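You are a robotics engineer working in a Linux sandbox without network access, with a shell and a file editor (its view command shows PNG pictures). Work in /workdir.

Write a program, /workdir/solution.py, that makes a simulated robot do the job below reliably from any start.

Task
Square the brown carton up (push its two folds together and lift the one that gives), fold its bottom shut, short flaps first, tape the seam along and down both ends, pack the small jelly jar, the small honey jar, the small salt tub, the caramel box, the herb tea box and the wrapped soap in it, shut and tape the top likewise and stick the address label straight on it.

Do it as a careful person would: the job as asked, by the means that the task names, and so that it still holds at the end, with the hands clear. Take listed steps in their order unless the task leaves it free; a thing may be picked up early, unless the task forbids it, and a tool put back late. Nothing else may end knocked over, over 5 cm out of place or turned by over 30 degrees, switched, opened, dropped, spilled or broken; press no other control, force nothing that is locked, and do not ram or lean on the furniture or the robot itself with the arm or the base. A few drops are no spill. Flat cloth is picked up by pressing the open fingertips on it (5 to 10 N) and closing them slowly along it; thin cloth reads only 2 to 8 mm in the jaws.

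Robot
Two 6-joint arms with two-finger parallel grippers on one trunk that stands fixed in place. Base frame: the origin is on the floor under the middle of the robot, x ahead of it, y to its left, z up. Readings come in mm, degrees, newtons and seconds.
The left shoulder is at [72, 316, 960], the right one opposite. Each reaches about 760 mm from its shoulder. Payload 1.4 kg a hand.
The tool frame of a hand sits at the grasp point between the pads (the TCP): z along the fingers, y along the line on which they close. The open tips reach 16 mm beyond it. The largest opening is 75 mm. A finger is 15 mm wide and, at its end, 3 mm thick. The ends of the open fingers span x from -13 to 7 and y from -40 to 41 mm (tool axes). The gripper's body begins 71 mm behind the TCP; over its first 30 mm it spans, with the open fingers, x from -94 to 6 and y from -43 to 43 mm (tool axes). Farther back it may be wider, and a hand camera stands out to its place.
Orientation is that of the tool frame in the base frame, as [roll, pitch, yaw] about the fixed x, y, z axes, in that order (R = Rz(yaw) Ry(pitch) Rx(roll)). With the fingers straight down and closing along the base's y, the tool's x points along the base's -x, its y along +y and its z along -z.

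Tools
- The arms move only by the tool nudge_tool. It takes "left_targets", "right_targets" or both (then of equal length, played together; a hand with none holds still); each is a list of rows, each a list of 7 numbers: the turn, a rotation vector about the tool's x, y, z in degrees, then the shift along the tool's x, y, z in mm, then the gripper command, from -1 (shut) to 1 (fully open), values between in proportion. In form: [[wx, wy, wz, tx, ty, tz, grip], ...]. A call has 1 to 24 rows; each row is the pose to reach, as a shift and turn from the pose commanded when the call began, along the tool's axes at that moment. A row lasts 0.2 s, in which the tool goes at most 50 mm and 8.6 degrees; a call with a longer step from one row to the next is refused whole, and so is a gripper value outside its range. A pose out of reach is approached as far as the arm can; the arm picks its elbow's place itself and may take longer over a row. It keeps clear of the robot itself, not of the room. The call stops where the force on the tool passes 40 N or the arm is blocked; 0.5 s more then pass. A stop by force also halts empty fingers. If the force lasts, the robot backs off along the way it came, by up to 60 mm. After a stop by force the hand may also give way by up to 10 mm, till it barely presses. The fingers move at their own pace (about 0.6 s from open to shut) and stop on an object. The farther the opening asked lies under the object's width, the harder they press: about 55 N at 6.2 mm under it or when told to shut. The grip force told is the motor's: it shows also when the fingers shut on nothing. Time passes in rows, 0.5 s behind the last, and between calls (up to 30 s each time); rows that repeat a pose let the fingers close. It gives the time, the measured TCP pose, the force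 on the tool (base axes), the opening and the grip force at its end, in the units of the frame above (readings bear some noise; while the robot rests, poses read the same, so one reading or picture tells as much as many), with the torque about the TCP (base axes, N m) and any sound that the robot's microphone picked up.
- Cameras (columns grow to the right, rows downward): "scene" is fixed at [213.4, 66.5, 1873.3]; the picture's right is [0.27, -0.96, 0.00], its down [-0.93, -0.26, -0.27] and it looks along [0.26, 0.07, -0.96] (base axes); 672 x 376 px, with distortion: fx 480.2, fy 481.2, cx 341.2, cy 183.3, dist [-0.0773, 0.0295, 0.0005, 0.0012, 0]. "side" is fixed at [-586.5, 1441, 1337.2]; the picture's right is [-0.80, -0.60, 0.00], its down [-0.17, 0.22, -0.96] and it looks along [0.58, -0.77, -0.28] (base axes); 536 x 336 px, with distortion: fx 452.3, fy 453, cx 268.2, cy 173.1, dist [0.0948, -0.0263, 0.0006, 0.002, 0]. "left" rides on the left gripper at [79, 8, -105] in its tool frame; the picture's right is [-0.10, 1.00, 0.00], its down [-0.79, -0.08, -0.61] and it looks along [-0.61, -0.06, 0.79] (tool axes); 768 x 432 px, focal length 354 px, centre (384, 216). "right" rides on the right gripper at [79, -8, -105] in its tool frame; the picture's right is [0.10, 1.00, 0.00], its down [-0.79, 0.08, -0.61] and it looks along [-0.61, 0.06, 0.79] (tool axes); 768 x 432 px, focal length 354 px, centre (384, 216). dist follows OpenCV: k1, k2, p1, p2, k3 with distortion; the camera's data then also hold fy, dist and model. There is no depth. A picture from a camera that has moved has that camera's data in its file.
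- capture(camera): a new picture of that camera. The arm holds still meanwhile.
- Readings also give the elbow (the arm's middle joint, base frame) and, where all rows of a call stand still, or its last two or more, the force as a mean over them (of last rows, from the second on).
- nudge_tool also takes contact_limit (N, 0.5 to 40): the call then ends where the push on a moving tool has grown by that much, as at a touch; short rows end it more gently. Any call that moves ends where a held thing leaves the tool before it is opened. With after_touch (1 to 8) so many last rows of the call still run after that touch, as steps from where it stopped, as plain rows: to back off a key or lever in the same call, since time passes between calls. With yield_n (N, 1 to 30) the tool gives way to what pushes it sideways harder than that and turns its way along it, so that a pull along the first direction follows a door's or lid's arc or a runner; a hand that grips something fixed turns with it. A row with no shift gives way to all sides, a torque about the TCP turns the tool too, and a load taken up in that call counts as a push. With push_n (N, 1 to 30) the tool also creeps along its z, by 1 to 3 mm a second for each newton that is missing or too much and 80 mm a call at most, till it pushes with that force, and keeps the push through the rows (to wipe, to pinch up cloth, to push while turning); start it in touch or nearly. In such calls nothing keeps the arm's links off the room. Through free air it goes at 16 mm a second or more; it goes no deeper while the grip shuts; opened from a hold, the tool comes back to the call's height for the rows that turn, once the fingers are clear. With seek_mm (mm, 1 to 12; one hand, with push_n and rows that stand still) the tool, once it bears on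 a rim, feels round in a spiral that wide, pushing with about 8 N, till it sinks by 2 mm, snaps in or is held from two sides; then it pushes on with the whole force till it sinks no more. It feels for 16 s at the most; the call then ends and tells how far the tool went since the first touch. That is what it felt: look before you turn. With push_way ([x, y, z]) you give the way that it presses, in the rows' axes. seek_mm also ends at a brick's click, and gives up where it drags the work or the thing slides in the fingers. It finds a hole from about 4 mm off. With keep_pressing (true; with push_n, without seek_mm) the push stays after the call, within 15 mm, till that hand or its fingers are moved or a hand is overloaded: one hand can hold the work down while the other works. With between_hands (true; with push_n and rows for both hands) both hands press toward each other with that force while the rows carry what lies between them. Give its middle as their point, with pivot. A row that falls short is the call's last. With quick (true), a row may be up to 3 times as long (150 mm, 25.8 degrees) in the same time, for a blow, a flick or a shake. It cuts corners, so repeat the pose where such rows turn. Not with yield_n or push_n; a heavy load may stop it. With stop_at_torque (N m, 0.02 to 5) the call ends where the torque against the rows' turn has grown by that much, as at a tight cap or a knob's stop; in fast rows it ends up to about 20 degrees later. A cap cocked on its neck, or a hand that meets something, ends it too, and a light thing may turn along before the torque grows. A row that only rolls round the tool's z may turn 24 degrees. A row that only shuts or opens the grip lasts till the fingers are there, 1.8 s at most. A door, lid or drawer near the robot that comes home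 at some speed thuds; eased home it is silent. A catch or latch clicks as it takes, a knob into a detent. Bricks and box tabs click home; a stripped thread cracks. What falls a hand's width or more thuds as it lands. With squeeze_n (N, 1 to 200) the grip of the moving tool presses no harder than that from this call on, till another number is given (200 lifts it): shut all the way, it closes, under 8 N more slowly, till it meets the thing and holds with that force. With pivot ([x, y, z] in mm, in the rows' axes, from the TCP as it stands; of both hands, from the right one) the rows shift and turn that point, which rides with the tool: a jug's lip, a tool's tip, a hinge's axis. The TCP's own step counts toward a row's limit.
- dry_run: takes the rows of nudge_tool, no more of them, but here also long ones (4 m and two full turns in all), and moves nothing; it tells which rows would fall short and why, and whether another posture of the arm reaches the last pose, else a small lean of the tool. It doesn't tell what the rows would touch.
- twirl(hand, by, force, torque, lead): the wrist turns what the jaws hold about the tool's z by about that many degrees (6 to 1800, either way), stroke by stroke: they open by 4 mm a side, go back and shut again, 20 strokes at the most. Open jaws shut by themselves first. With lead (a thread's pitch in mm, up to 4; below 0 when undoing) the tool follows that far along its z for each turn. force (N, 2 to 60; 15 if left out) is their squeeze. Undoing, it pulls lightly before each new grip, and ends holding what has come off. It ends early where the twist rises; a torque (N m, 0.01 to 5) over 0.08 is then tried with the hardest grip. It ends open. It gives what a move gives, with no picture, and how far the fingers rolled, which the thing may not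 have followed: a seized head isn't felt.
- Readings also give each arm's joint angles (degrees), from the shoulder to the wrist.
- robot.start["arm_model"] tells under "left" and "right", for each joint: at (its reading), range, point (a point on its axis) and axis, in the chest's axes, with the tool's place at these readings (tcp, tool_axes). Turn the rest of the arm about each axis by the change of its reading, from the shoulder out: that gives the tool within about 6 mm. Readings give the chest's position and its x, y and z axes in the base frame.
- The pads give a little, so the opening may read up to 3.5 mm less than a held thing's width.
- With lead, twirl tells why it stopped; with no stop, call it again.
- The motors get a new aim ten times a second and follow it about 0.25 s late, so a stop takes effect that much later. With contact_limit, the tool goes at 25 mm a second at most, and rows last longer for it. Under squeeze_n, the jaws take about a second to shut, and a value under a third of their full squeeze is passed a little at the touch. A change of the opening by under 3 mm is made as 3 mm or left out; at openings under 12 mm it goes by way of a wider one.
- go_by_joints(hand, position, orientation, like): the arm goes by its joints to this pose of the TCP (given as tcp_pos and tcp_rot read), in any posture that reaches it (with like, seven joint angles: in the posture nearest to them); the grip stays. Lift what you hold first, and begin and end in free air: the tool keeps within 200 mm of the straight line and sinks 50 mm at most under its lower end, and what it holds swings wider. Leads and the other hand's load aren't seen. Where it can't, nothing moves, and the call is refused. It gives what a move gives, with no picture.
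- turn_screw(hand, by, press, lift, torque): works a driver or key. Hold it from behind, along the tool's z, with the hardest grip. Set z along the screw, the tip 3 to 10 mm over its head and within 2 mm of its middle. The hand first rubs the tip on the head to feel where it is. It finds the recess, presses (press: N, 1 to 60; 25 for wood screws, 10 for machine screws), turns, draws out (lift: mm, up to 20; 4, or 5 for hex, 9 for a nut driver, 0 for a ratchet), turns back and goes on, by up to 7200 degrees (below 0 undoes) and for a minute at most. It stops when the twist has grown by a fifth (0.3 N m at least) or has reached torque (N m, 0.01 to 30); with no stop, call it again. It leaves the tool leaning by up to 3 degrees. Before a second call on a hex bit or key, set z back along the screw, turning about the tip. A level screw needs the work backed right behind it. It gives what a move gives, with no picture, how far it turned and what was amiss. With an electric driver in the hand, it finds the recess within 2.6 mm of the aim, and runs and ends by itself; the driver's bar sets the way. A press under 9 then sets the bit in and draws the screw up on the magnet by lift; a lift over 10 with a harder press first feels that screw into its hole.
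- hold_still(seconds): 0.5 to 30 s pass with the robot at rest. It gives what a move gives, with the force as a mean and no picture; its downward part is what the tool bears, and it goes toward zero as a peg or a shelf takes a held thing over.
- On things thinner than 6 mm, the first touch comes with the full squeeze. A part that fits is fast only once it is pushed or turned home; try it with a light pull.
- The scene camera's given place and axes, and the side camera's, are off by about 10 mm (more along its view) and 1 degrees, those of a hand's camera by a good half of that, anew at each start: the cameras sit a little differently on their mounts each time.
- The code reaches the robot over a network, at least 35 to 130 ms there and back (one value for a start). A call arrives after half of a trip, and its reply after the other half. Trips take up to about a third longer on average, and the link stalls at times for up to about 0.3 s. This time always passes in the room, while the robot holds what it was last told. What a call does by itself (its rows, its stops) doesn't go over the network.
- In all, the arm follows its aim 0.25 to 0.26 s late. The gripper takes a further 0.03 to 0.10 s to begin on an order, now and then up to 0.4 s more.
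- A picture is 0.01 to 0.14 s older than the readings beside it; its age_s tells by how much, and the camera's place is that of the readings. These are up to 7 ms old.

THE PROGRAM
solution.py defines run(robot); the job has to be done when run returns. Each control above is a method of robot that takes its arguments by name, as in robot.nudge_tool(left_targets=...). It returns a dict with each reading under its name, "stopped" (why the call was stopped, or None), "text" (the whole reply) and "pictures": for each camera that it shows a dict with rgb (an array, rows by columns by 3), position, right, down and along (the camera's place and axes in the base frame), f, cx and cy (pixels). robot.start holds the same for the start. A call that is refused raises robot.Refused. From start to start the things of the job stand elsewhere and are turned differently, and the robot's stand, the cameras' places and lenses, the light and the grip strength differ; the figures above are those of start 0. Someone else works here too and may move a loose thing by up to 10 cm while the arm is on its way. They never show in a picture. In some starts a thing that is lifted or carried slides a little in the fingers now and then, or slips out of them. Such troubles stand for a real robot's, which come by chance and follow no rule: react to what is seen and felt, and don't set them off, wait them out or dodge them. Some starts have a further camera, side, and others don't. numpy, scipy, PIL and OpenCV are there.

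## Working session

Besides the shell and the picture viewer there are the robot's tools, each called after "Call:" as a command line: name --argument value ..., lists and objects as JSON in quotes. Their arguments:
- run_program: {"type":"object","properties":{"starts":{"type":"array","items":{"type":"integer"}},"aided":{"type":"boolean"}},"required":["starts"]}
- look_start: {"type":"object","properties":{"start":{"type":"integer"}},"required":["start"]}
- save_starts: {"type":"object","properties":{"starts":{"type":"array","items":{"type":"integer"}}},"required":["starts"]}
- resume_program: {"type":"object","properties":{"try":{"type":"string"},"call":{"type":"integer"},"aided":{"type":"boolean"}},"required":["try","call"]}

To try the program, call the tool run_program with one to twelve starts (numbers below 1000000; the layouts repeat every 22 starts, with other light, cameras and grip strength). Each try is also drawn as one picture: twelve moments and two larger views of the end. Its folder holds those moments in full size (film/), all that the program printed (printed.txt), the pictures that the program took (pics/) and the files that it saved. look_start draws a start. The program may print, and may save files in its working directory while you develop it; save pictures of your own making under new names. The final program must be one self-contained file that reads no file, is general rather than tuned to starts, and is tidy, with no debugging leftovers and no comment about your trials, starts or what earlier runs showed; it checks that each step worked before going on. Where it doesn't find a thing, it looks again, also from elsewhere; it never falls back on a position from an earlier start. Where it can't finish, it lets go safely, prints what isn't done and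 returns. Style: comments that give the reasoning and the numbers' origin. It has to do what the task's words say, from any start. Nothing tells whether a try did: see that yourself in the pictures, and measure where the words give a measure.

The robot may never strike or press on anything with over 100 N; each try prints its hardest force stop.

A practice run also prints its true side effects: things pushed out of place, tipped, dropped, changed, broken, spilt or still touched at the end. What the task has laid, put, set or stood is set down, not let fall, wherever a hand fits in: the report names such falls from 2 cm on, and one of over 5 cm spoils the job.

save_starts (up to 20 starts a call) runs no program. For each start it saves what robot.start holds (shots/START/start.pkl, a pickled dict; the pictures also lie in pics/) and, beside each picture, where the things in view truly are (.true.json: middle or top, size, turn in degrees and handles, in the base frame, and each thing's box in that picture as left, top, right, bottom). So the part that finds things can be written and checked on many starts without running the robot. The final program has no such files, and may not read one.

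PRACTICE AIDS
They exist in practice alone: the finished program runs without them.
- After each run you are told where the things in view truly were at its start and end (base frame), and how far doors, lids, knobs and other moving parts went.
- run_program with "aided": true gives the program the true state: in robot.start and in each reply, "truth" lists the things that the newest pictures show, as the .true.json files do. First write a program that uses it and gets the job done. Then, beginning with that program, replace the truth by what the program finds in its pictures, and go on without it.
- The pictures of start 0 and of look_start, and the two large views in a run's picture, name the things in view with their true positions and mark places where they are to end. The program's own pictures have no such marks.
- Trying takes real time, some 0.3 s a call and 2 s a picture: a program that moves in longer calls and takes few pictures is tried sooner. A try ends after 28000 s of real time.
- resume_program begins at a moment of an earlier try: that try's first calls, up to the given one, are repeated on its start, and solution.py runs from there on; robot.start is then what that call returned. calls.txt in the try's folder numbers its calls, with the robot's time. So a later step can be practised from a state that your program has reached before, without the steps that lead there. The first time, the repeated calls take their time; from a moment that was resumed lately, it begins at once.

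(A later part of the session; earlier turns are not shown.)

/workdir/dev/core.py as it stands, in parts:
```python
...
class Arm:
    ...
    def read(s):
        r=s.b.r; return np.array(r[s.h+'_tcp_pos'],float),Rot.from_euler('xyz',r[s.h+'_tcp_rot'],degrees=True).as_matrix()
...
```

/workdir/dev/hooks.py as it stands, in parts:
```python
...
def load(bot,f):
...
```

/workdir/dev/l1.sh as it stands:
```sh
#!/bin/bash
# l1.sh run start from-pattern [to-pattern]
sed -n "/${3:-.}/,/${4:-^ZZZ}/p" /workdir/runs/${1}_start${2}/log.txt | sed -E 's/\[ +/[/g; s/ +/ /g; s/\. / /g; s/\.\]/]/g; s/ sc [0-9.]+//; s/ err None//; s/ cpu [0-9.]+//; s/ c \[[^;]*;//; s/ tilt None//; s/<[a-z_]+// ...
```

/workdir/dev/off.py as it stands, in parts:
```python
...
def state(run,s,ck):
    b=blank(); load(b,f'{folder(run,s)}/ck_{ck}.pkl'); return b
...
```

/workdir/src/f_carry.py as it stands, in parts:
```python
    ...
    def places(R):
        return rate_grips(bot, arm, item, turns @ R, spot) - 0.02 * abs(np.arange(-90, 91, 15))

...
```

```bash
cd /workdir; dev/l1.sh 094 6 'CKPT twist' | cut -c1-150 | sed -n '2,24p'; dev/l1.sh 094 8 'CKPT twist' | cut -c1-150 | sed -n '2,12p'
```

```text
#156 twist_left | l [428 67 900] e[5 -9 1] f[-4.2 0.6 -6.3] g7
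 TRUE cin [453, -21, 891] yaw -26.0; bb=54 fb=-1 lb=101 rb=110 bw=93 lw=87 rw=87
#158 lift | r [497 -42 979] e[0 0 -1] f[-2.1 -1.2 2.8] g0
#159 twist_left | l [427 69 902] e[4 -8 3] f[-1 1 -10.2] g4
 saw carton [451 -37 -11 76 84 90 32 2] moved 18 sup 0.49/93 cin [452, -22, 891] yaw -25.0; bb=34 fb=-1 lb=91 rb=88 bw=92 lw=88 rw=88
CKPT long call 162 t 215
#163 go | r [454 -138 996] e[0 0 2] f[0.8 -0.2 -1.6] g0
#164 fold_long | r [457 -132 960] e[1 -1 3] f[0.6 0.4 -1 ] g0
#165 fold_long | r [458 -118 958] e[0 3 1] f[0.1 1.5 -2 ] g0 | l [425 72 901] e[2 -5 2] f[-1 -0.5 -0.2] g4
#166 fold_long | r [463 -106 956] e[5 1 0] f[0.2 3.7 -2.7] g0 | l [425 72 900] e[2 -5 2] f[-1.6 -2.4 -0.1] g4
#167 fold_long | r [465 -97 952] e[5 -2 -1] f[-0.6 4.8 -2.7] g0 | l [425 73 900] e[2 -4 2] f[-1 -3.3 0 ] g4
#168 fold_long | r [453 -84 946] e[-9 -3 -2] f[0.4 6.2 -4.4] g0 | l [425 74 900] e[2 -3 1] f[-0.4 -4.2 0.2] g4
#169 fold_long | r [458 -71 936] e[-7 -4 -2] f[1.5 6.1 -4.8] g0 | l [425 74 900] e[2 -3 1] f[-1.7 -3.9 0.4] g4
#170 fold_long | r [462 -61 921] e[-4 -2 -6] f[2.2 5.7 -5.2] g0 | l [425 74 900] e[2 -3 1] f[-2.5 -3.5 0.5] g4
#171 fold_long | r [463 -58 912] e[-4 -4 -2] f[2.4 4.6 -7.4] g0 | l [425 74 900] e[2 -3 1] f[-2.9 -2 0.8] g4
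#172 fold_long | r [464 -56 903] e[-3 -4 1] f[3 3.7 -9.5] g0 | l [425 74 900] e[2 -3 2] f[-2.9 -1.2 0.7] g4
#173 fold_long | r [465 -55 904] e[-3 -3 5] f[3.6 2.7 -14.2] g0 | l [425 73 900] e[2 -4 2] f[-3.5 -0 1 ] g4
 TRUE cin [453, -18, 891] yaw -24.0; bb=35 fb=90 lb=91 rb=90 bw=93 lw=87 rw=87
#175 fold_long | l [427 79 905] e[4 2 6] f[-1.4 0.1 0.5] g25
#176 fold_long | l [365 79 940] e[-1 2 1] f[-1.7 0 2.1] g25
 ! 177 left hand : row 10 (row 10: the arm would meet the other arm; short by 6.0 mm and 0.0 degrees)
#177 go | l [404 34 1003] e[0 0 0] f[0.9 -0.5 -0.8] g0 CLEAR-4
 ! 178 left hand : row 1 (row 1: the arm would meet the other arm; short by 19.0 mm and 0.0 degrees)
#177 twist_left | l [425 72 898] e[0 -7 -1] f[-2.4 1.2 -3.1] g9
 TRUE cin [446, -22, 891] yaw -32.0; bb=54 fb=1 lb=107 rb=107 bw=93 lw=87 rw=87
#179 lift | r [492 -47 979] e[2 3 -1] f[-1.2 -0.7 2.3] g0
#180 twist_left | l [426 74 900] e[1 -6 2] f[-0.3 0.8 -6.5] g5
 saw carton [250 -639 -15 110 74 90 33 -1] moved inf sup 0.74/106 cin [446, -22, 891] yaw -32.0; bb=35 fb=1 lb=95 rb=88 bw=92 lw=88 rw=88
CKPT long call 185 t 252
 ! 187 the right forearm leant on something, up to 41 N
 dq [24.9 -3.6 0.1 3.7 -0.6 -0.1]
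#187 go | r [331 -715 1012] e[43 36 17] f[-2.9 -3.2 -0.9] g0 CLEAR-138
 ! 188 stopped in row 2 (right hand): the arm was blocked; the commanded pose is now the measured one the right forearm leant on something, up to 29 N
#188 fold_long | r [331 -724 1003] e[0 0 0] f[0 0 0] g0 CLEAR-129
```

```bash
cd /workdir; dev/l1.sh 094 11 'CKPT pack' 'CKPT slide' | grep 'ITEMS' | tail -1; dev/l1.sh 094 11 'CKPT slide' | grep -E 'CKPT|TRUE|saw|press_down|twist|!' | cut -c1-150 | sed -E 's/ (bw|lw|rw|fb|rb|lb|bb)=[0-9]+//g'; dev/l1.sh 094 11 'CKPT long2' | sed -n '2,12p' | cut -c1-120
```

```text
 ITEMS cin [474.0, 0.0, 728.0] herb [60 -35 31] t0 jelly[66 46 30] t0 salt [4 43 27] t4 caram[-73 -38 29] t0 honey[-65 38 30] t0 soap[-4 -25 13] t0
CKPT slide call 448 t 647
 saw carton [471 5 -37 92 -6 5 4 -0] moved 5 sup 0.79/367 cin [474, 0, 728] yaw 144.0; bt=1 ft=-1 rt=1
 saw carton [520 -29 -31 92 1 6 2 -3] moved 12 sup 0.98/237 cin [516, -36, 728] yaw 149.0; bt=-2 ft=-1 rt=5
CKPT fold2 call 463 t 661
 saw carton [511 -35 -32 93 -1 6 -1 -3] moved 11 sup 0.96/162 cin [516, -36, 728] yaw 149.0; bt=-2 ft=-1 rt=5
 TRUE cin [516, -36, 728] yaw 149.0; bt=-2 ft=-1 lt=103 rt=5
CKPT near2 call 479 t 676
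 TRUE cin [516, -36, 728] yaw 149.0; bt=-1 lt=52 rt=105
 TRUE cin [516, -35, 728] yaw 149.0; bt=-1 ft=-2 lt=101 rt=112
CKPT twist2 call 499 t 696
#500 twist_left | l [486 66 827] e[-3 1 -1] f[-0.9 0.1 -6.6] g8
 TRUE cin [516, -35, 728] yaw 149.0; bt=57 ft=-2 lt=101 rt=104
#503 twist_left | l [488 69 829] e[-2 2 2] f[2.7 -0.6 -12.6] g5
 saw carton [510 -34 -32 96 86 90 33 -3] moved inf sup 0.92/65 cin [516, -35, 728] yaw 149.0; bt=37 ft=-2 lt=83 rt=96
CKPT long2 call 508 t 703
 TRUE cin [514, -43, 728] yaw 149.0; bt=34 ft=7 lt=88 rt=94
 TRUE cin [555, -105, 728] yaw 162.0; bt=-4 ft=4 lt=58 rt=66
#509 go | r [497 -144 925] e[0 0 3] f[1.3 -0.3 -3.4] g0
#510 fold_long | r [501 -139 886] e[0 -2 1] f[0.7 0.1 -2 ] g0
#511 fold_long | r [506 -127 882] e[-1 2 -3] f[0.8 1.5 -0.5] g0 | l [484 68 825] e[-5 1 -1] f[-3.7 0.7 1.7] g4
#512 fold_long | r [507 -124 881] e[-1 -3 -3] f[2.2 3.9 -0.9] g0 | l [484 69 825] e[-5 2 -2] f[-4.2 -1.6 1.6] g4
#513 fold_long | r [511 -118 881] e[-3 -9 0] f[3.2 6 -2 ] g0 | l [485 70 825] e[-5 3 -1] f[-4.2 -3.1 1.4] g4
#514 fold_long | r [521 -108 879] e[0 -11 3] f[3.7 8 -3.1] g0 | l [485 71 825] e[-4 4 -1] f[-4.1 -5.7 1 ] g5
#515 fold_long | r [528 -95 873] e[0 -10 6] f[3.2 8.9 -5.7] g0 | l [485 71 825] e[-4 5 -1] f[-3.4 -7.3 0.7] g5
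#516 fold_long | r [540 -59 847] e[7 18 -8] f[0.4 5.8 -4.7] g0 | l [485 71 825] e[-4 5 -1] f[-2.5 -8.6 0.2] g5
#517 fold_long | r [533 -45 833] e[-3 27 -9] f[-0 0.7 -3 ] g0 | l [485 59 825] e[-4 -7 -1] f[1.3 -3.3 -0.5] g4
#518 fold_long | r [519 -75 825] e[-13 10 -5] f[1 -2.7 -3.5] g0 | l [487 59 825] e[-3 -7 -1] f[1.3 2.3 -0 ] g4
#519 fold_long | r [522 -92 815] e[-13 -7 -11] f[1.2 -3.8 -4.9] g0 | l [488 57 826] e[-2 -8 0] f[1.2 4.4 -0.9] g4
```

```bash
cd /workdir; for s in 3 4 7; do dev/l1.sh 094 $s 'beside' | sed -E 's/ (bw|lw|rw|fb|rb|lb|bb)=[0-9]+//g' | cut -c1-140 | head -12; grep 'saw carton' runs/094_start$s/log.txt | tail -1 | sed -E 's/ +/ /g; s/sup.*cin//' | cut -c1-110; done;  dev/l1.sh 094 5 'CKPT turn' | cut -c1-140 | tail -5
```

```text
beside 52.13300807568878 66.62544195209301 [402.9 5.8 899 ] [0.5 -0.2 -0.9]
#231 go | l [401 4 969] e[-2 -2 0] f[0.8 -0.1 -0.5] g75
#232 hold_shut | l [395 6 900] e[-8 0 2] f[2.7 -1.3 -24.7] g44
 TRUE cin [449, -16, 891] yaw -24.0;
#235 go | r [552 -40 1101] e[-1 2 -7] f[0.8 -0.1 0.2] g22
 roller [139 -0 -1] f [0 -0 0] gun ('true', [141.0, 3.0, -3.0], 92) [449, -16, 891] yaw -24.0; 
FAILED seal the tape did not take
 saw carton [457. -20. -26. 88. 79. 76. 47. 55.] moved 5 sup 0.89/246 sc 0.51 cpu 0.1 err None c [419, -84, 84
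beside 52.13300807568878 51.33012665103233 [399.7 10.6 899 ] [0.4 -0.2 -0.9]
#226 go | l [400 12 969] e[0 2 0] f[0.5 -0.3 -0.2] g75
#227 hold_shut | l [397 12 905] e[-3 2 6] f[2.3 -1.4 -25.6] g45
 TRUE lt=1
#230 go | r [550 -37 1104] e[0 2 -3] f[0.2 0.2 0.7] g22
 roller [137 2 1] f [0 -0 -1] gun ('true', [135.0, 2.0, -1.0], 92) 
 ! 249 stopped in row 2 (right hand): the arm was blocked; the commanded pose is now the measured one heard: snap
FAILED seal the tape did not take
 saw carton [454. -16. -26. 89. 88. 83. 46. 56.] moved 6  [450, -14, 891] yaw -26.0 tilt None; bb=45 fb=52 lb=
beside 52.13300807568878 63.282235616636385 [436.5 -2.7 899 ] [0.4 -0.2 -0.9]
#236 go | l [437 -3 971] e[0 0 2] f[0.7 -0.5 -1.1] g75
#237 hold_shut | l [433 1 903] e[-3 4 4] f[1.8 -1.4 -24.5] g45
 TRUE cin [486, -24, 891] yaw -26.0;
#241 go | r [586 -50 1099] e[-1 4 -8] f[-0.5 -1 1 ] g22
FAILED seal the right hand cannot reach [619 -95 841]
 saw carton [490. -30. -27. 88. 93. 84. 47. 58.] moved 4  [486, -25, 891] yaw -27.0 tilt None; bb=46 fb=53 lb=
 ! 342 right hand : row 1 (row 1: the arm would meet the robot's body; short by 17.0 mm and 0.0 degrees)
#342 go | r [318 -39 894] e[0 0 0] f[1.4 0.5 -1 ] g75 CLEAR-41
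 ! 343 right hand : row 1 (row 1: the arm would meet the robot's body; short by 17.0 mm and 0.0 degrees)
#343 go | r [318 -39 894] e[0 0 0] f[1.4 0.5 -1 ] g75 CLEAR-41
FAILED turn the right arm was stopped on its way
```

```bash
cd /workdir
ls shots | tr '\n' ' '; cat > dev/lays.py <<'E'
exec(open('/workdir/dev/off.py').read())
def layout(s):
    """bot with the things at their true places"""
    T={}
    for f in glob.glob(f'/workdir/shots/{s}/pics/*.true.json'):
        j=json.load(open(f)); T.update({t['name']:t for t in (j['things'] if isinstance(j,dict) else j)})
    return T
if __name__=='__main__':
    T=layout(5); print([k for k in T if 'brown' not in k]); print({k:v for k,v in T.items() if 'card' in k or 'instr' in k})
    for s in (0,2,3,4,5,6,7,8,9,10,11,12):
        b=state(94,s,'room'); print(s,b.board.x,b.gun.x.round(),b.label.x.round(),round(b.edge),b.fence)
E
python3 dev/lays.py
```

```text
0 1 10 11 12 13 14 15 16 17 18 19 2 20 21 22 23 24 25 3 4 5 6 7 8 9 ['small jelly jar', 'small honey jar', 'small salt tub', 'caramel box', 'herb tea box', 'wrapped soap', 'address label', 'label feeder']
{}
0 [750. 100.   0.] [ 543. -321.   46.] [558. 432.  -0.] 301 -550.0
2 [ 810. -100.    0.] [ 584. -476.   49.] [696. 325. -32.] 368 -640.0
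3 [720.  10.   0.] [ 485. -413.   53.] [503. 382.  12.] 231 -640.0
4 [ 720. -140.    0.] [ 491. -481.   47.] [564. 263. -21.] 269 -690.0
5 [640. 120.  -8.] [ 523. -436.   37.] [466. 283. -25.] 233 -640.0
6 [770.  70.   8.] [ 559. -393.   34.] [620. 350.  27.] 296 -600.0
7 [870. 200.   4.] [ 643. -313.   47.] [744. 432.  -6.] 381 -540.0
8 [760.  10.   0.] [ 542. -370.   46.] [574. 419.  18.] 278 -590.0
9 [790. 130.   4.] [ 553. -251.   59.] [561. 471.  17.] 324 -490.0
10 [750. 140.   0.] [ 539. -270.   45.] [558. 479.  -0.] 308 -500.0
11 [790.  70.  -4.] [ 583. -420.   36.] [659. 316.  31.] 354 -640.0
12 [700.  60.  -8.] [ 492. -405.   39.] [632. 352.  -9.] 224 -590.0
```

```bash
cd /workdir; ls; wc -l src/*.py; cat dev/m.py; cat dev/hooks.py; cat build.py
```

```text
build.py
chk.py
dev
mont.py
pics
runs
shots
solution.py
src
start0
v
   212 src/a_geom.py
   332 src/b_arm.py
   308 src/c_see.py
   317 src/d_things.py
   131 src/e_survey.py
   110 src/f_carry.py
   237 src/g_open.py
   226 src/h_fold.py
   306 src/i_tape.py
    64 src/j_turn.py
   121 src/k_pack.py
   101 src/l_label.py
  2465 total
def s_room(bot):
    choose_places(bot); LOG('places',bot.flat_place,bot.places); make_room(bot)
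def s_twist(bot):
    twist_left(bot); follow(bot,bot.carton,None)
def s_long(bot):
    fold_long(bot); watch(bot,*bot.arms); follow(bot,bot.carton,None,*bot.arms)
def s_turn(bot):
    shove(bot,bot.places['bottom'],45); tip_over(bot)
def s_home(bot):
    if bot.gun_home is not None: shift_gun(bot,bot.gun_home)
    rest(bot)
STEPS=[('survey',s_survey),('room',s_room),('drag',drag),('open',open_tube),('stand',lambda b:stand(b,b.left,b.places['bottom'],'on flaps')),
 ('fold',fold_far),('near',fold_near),('twist',s_twist),('long',s_long),('seal',lambda b:seal(b,b.places['bottom'])),('turn',s_turn),('right',set_upright),('pack',pack),
 ('slide',lambda b:slide(b,b.places['top'])),('fold2',fold_far),('near2',fold_near),('twist2',s_twist),('long2',s_long),('seal2',lambda b:seal(b,b.places['top'])),('label',stick_label),('home',s_home)]
def run(robot): stages(robot,STEPS)
# ---------------- dev hooks (never in the final file) ----------------
import pickle,glob,sys,time,os,json,traceback
np.set_printoptions(precision=1,suppress=True,linewidth=200)
_log=open('log.txt','w',buffering=1) if os.path.basename(os.getcwd())[:3].isdigit() else sys.stdout
def LOG(*a): print(*a,file=_log)
DEV={'n':0,'truth':{},'tn':{},'pics':[]}
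_call=Bot.call
def _c(self,name,**kw):
    r=_call(self,name,**kw); DEV['n']+=1
    if name=='capture':
        for t in r.get('truth',[]): DEV['truth'][t['name']]=t; DEV['tn'][t['name']]=DEV['n']
        DEV['pics'].append(dict(n=DEV['n'],cam=kw['camera'],pic={k:v for k,v in r['pictures'][kw['camera']].items() if k!='rgb'},r=dict({k:v for k,v in self.reading.items() if k not in('pictures','text','arm_model')},truth=r.get('truth',[])),
            arms={a.name:{k:(np.copy(getattr(a,k)) if k in('lag','error') else getattr(a,k)) for k in('lag','error','load','push','held')} for a in self.arms},scene_error=self.scene_error.copy(),stage=DEV.get('stage'),things=[(type(t).__name__,t.name,getattr(t,'state',None),None if t.x is None else np.copy(t.x)) for t in self.things]))
    if name=='go_by_joints': a=getattr(self,kw['hand']); LOG('      anchored',((a.joints()-a.goal)/STICTION).round(1),round(r['clock']))
    ex=[l for l in r['text'].split('\n') if any(w in l for w in('heard','leant','out of reach','slip','left the'))]
    if r.get('stopped') or ex and (DEV.get('rolllog') or not ex[0].endswith('heard: rip')): LOG('   !',DEV['n'],r.get('stopped') or '',' '.join(ex).replace('out of reach, approached as far as the arm can','')[:150])
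    return r
Bot.call=_c
def _who():
    f=sys._getframe(2); o=[]
    while f and len(o)<2:
        if f.f_code.co_name not in('move','move_both','creep','play','_p','<listcomp>','<dictcomp>','<lambda>'): o.append(f'{f.f_code.co_name}')
        f=f.f_back
    return '<'.join(o)
_play=Bot.play
QUIET=('guide','swing','pinch')
def _p(self,plans,**kw):
    clear={a:self.clearance(a,np.array([r[0] for r in pl]),(pl[-1][1]+1)*37.5,self.room+[b for t in self.things if t.x is not None and t.name in('instruction board','label') for b in t.blocks()],True).min() for a,pl in plans.items()}
    ok=_play(self,plans,**kw)
    if _who().startswith('go<'):
        for a in plans:
            d=(a.joints()-a.goal)/STICTION
            if abs(d).max()>2.5: LOG('      dq',d.round(1))
    if _who().split('<')[0] not in QUIET: LOG(f"#{DEV['n']} t{self.reading['clock']:.0f} {_who()}",*[f"| {a.name[0]} {a.at(TIP).round().astype(int)} e{(a.pose()[0]-a.aim[0]).round().astype(int)} f{a.felt(a.push[1] if a.push is not None else TIP).round(1)} g{a.gap:.0f}"+(f' CLEAR{clear[a]:.0f}' if clear[a]<5 else '') for a in plans])
    elif DEV.get('rolllog',0):
        R=self.right; M=rot(Z,self.carton.x[2]); LOG('   r',DEV['n'],roller(self).round(),'e',((R.at(ROLLER_IN_HAND)-R.aim[0]-R.aim[1]@ROLLER_IN_HAND)@M).round(),'p',(R.pushing@M).round(),'L',((self.left.at(TIP)-self.carton.top)@M).round())
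    return ok
Bot.play=_p
NAMES={'herb tea box':'herb tea box','jelly jar':'small jelly jar','salt tub':'small salt tub','caramel box':'caramel box','honey jar':'small honey jar','soap':'wrapped soap','label':'address label','tape gun':'red tape gun'}
def err(t,T):
    u=T.get(NAMES.get(t.name))
    if t.name=='flat carton' and 'brown carton' in T: u=T['brown carton']; return t.x-np.r_[(V(*u['centre'])+toward(u['yaw'])*75)[:2],u['yaw']]
    if u is None or t.x is None: return None
    if t.name=='tape gun': return np.r_[t.x[:2]-u['handles'][0][:2],wrap(t.x[2]-u['yaw'])]
    if t.name=='label': return np.r_[t.x[:2]-u['centre'][:2],wrap(t.x[2]-u['yaw']-90)]
    return np.r_[t.x[:2]-u['centre'][:2],0 if t.round else wrap(t.x[2]-u['yaw'],90 if 'tea' in t.name else 180)]
def ctruth(fresh=3):
    T={k:t for k,t in DEV['truth'].items() if DEV['tn'][k]>DEV['n']-fresh}; o=''
    for k in ('brown carton','brown carton inside'):
        if k in T: t=T[k]; o+=f" {k[6:7]}{k[13:15]} {[int(v) for v in t.get('centre',t.get('top'))]} yaw {t.get('yaw')} tilt {t.get('tilt')};"
    for k,t in sorted(T.items(),key=lambda kt:kt[0].split()[::-1]):
        if 'now' in t: o+=' '+''.join(w[0] for w in k.split()[2:4])+f"={t['now']:.0f}"
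    return o
def st(bot,cam='scene'): bot.call('capture',camera=cam); LOG('      TRUE',ctruth(1))
def save(bot,name):
    robot,bot.robot,r=bot.robot,None,bot.reading; bot.reading=None
    pickle.dump((DEV['n'],r['clock'],r['left_tcp_pos'],r['right_tcp_pos'],DEV['truth']),open(f'ck_{name}.key','wb'))
    arms=[{k:v for k,v in a.__dict__.items() if k!='bot'} for a in bot.arms]
    def flat(v):
        if isinstance(v,Thing): return ('THING',id(v),type(v).__name__,{k:(('FN',x.__name__) if callable(x) else x) for k,x in v.__dict__.items()})
        if isinstance(v,Arm): return ('ARM',v.name)
        return [flat(x) for x in v] if isinstance(v,list) else v
    pickle.dump((arms,{k:flat(v) for k,v in bot.__dict__.items() if k not in('left','right','arms','robot','reading')}),open(f'ck_{name}.pkl','wb'))
    bot.robot,bot.reading=robot,r; LOG(f'CKPT {name} call {DEV["n"]} t {r["clock"]:.0f}')
def load(bot,f):
    arms,rest_=pickle.load(open(f,'rb')); made={}
    for a,d in zip(bot.arms,arms): a.__dict__.update(d)
    def un(v):
        if isinstance(v,tuple) and len(v) and isinstance(v[0],str):
            if v[0]=='FN': return globals()[v[1]]
            if v[0]=='ARM': return getattr(bot,v[1])
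            if v[0]=='THING':
                if v[1] not in made: t=made[v[1]]=object.__new__(globals()[v[2]]); t.__dict__.update({k:un(x) for k,x in v[3].items()})
                return made[v[1]]
        return [un(x) for x in v] if isinstance(v,list) else v
    bot.__dict__.update({k:un(v) for k,v in rest_.items()})
    if not bot.greys: bot.greys={k:[V(95,90,86)] for k in('left','right','scene')}
def restore(bot):
    r=bot.reading
    if r['clock']<1: return None
    for f in sorted(sorted(glob.glob('/workdir/runs/*/ck_*.key'))[::-1],key=lambda f:round(abs(pickle.load(open(f,'rb'))[1]-r['clock']),1)):
        n,c,l,rr,T=pickle.load(open(f,'rb'))
        if abs(c-r['clock'])<1.5 and norm(V(*l)-r['left_tcp_pos'])<1 and norm(V(*rr)-r['right_tcp_pos'])<1:
            load(bot,f[:-3]+'pkl'); DEV['n']=n; DEV['truth']=T; DEV['tn']={k:-99 for k in T}; LOG('restored',f); return os.path.basename(f)[3:-4]
    raise Exception('no checkpoint')
def stages(robot,steps):
    bot=Bot(robot); at=restore(bot)
    try:
        for name,f in steps:
            if at and name!=at: continue
            at=None; DEV['stage']=name; save(bot,name); f(bot)
        save(bot,'end'); print('DONE',round(bot.reading['clock']))
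    except Exception as e:
        LOG('FAILED',DEV['stage'],traceback.format_exc()[-900:] if not isinstance(e,Failed) else e); print('FAILED',DEV['stage'],repr(e)[:200])
    pickle.dump(DEV['pics'],open('pics.pkl','wb'))
def report(bot):
    for t in bot.things:
        e=err(t,DEV['truth']); LOG('   ',t.name,None if t.x is None else t.x.round(),'err',e,round(t.support,2),t.found)

_follow=follow
def follow(bot,thing,*cams):
    t0=time.process_time(); d=_follow(bot,thing,*cams)
    LOG(f'    saw {thing.name} {thing.x.round()} moved {d:.0f} sup {thing.support:.2f}/{thing.found} sc {getattr(thing,'score',0):.2f} cpu {time.process_time()-t0:.1f} err',err(thing,DEV['truth']),ctruth(len(cams)) if isinstance(thing,Carton) else ''); return d
def s_survey(bot):
    survey(bot,look_round(bot)); report(bot); LOG('fence',bot.fence,'edge',bot.edge,bot.scene_error)
def gt(bot):
    bot.call('capture',camera='scene'); g=DEV['truth'].get('red tape gun'); c=bot.carton; _,a,n,_=c.placed(c.x); M=np.c_[a,n,Z]
    LOG('      roller',((bot.right.at(ROLLER_IN_HAND)-c.top)@M).round(),'f',(bot.right.felt(ROLLER_IN_HAND)@M).round(),'gun',groller(g,c,M) if DEV['tn'].get('red tape gun')==DEV['n'] else '',ctruth(1).split('cin')[-1][:62])

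def groller(g,c,M):
    h=V(*g['handles'][0]); d=unit(V(*g['centre'])-h); w=unit(np.cross(d@M*V(1,0,1)@M.T,Z)); w=M[:,1]*1.0
    u=rot(w,11)@d; v=rot(w,-90)@u
    return 'true',((h+235*u-33*v-c.top)@M).round().tolist(),g['tilt']

def tt(bot,step):
    if not DEV.get('turnlog'): return
    L,R=bot.arms; m=local(bot.carton.x,V(step[0],0,step[1])); M=rot(Z,bot.carton.x[2])
    bot.call('capture',camera='scene'); T=DEV['truth']; t=T.get('brown carton',{}); u=T.get('brown carton inside',{}); d=(V(*u['top'])-V(*t['centre']))@M
    LOG([int(v) for v in step],'L',((L.at(TIP)-m)@M).round(),'R',((R.at(PAD)-m)@M).round(),'wall',((V(*t['centre'])-m)@M).round() if DEV['tn']['brown carton']==DEV['n'] else '',round(np.degrees(np.arctan2(d[0],d[2]))) if DEV['tn']['brown carton inside']==DEV['n'] else '')

def it(bot):
    if not hasattr(bot.robot,'capture'): return
    bot.call('capture',camera='scene'); T=DEV['truth']; u=T.get('brown carton inside'); M=rot(Z,bot.carton.x[2])
    LOG('      ITEMS cin',u['top'],*[f"{k[:5]}{((V(*t['centre'])-u['top'])@M).round().astype(int)} t{t.get('tilt')}" for k,n in NAMES.items() for t in [T.get(n)] if t and DEV['tn'][n]==DEV['n'] and norm(V(*t['centre'])-u['top'])<170])

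def lt(bot,*cams):
    if not hasattr(bot.robot,'capture'): return
    for c in cams or ('scene',): bot.call('capture',camera=c)
    T=DEV['truth']; t=T['address label']; c=bot.carton; M=rot(Z,c.x[2]); LOG('      LABEL',DEV['n']-DEV['tn']['address label'],t['centre'],((V(*t['centre'])-c.top)@M).round(),round(wrap(t['yaw']+90-T.get('brown carton',{'yaw':0})['yaw'],180)),t['tilt'],t['foot_top_z'],bot.heard); bot.heard=''
"""build.py [dev main file]: solution.py = src/*.py (+ dev hooks + main)"""
import glob,sys
s='\n\n\n'.join(open(f).read().strip() for f in sorted(glob.glob('/workdir/src/*.py')))+'\n'
if sys.argv[1:]: s+='\n\n'+open('/workdir/dev/hooks.py').read()+'\n'+open(sys.argv[1]).read()
compile(s,'solution.py','exec'); open('/workdir/solution.py','w').write(s); print(s.count('\n'),'lines')
import dis,builtins,types,os
os.chdir('/tmp'); G={'__name__':'x'}; code=compile(s,'solution.py','exec'); exec(code,G)
def scan(c):
    for i in dis.get_instructions(c):
        if i.opname=='LOAD_GLOBAL' and i.argval not in G and not hasattr(builtins,i.argval): print('UNDEFINED',i.argval,'in',c.co_name)
    for k in c.co_consts:
        if isinstance(k,types.CodeType): scan(k)
scan(code)
```

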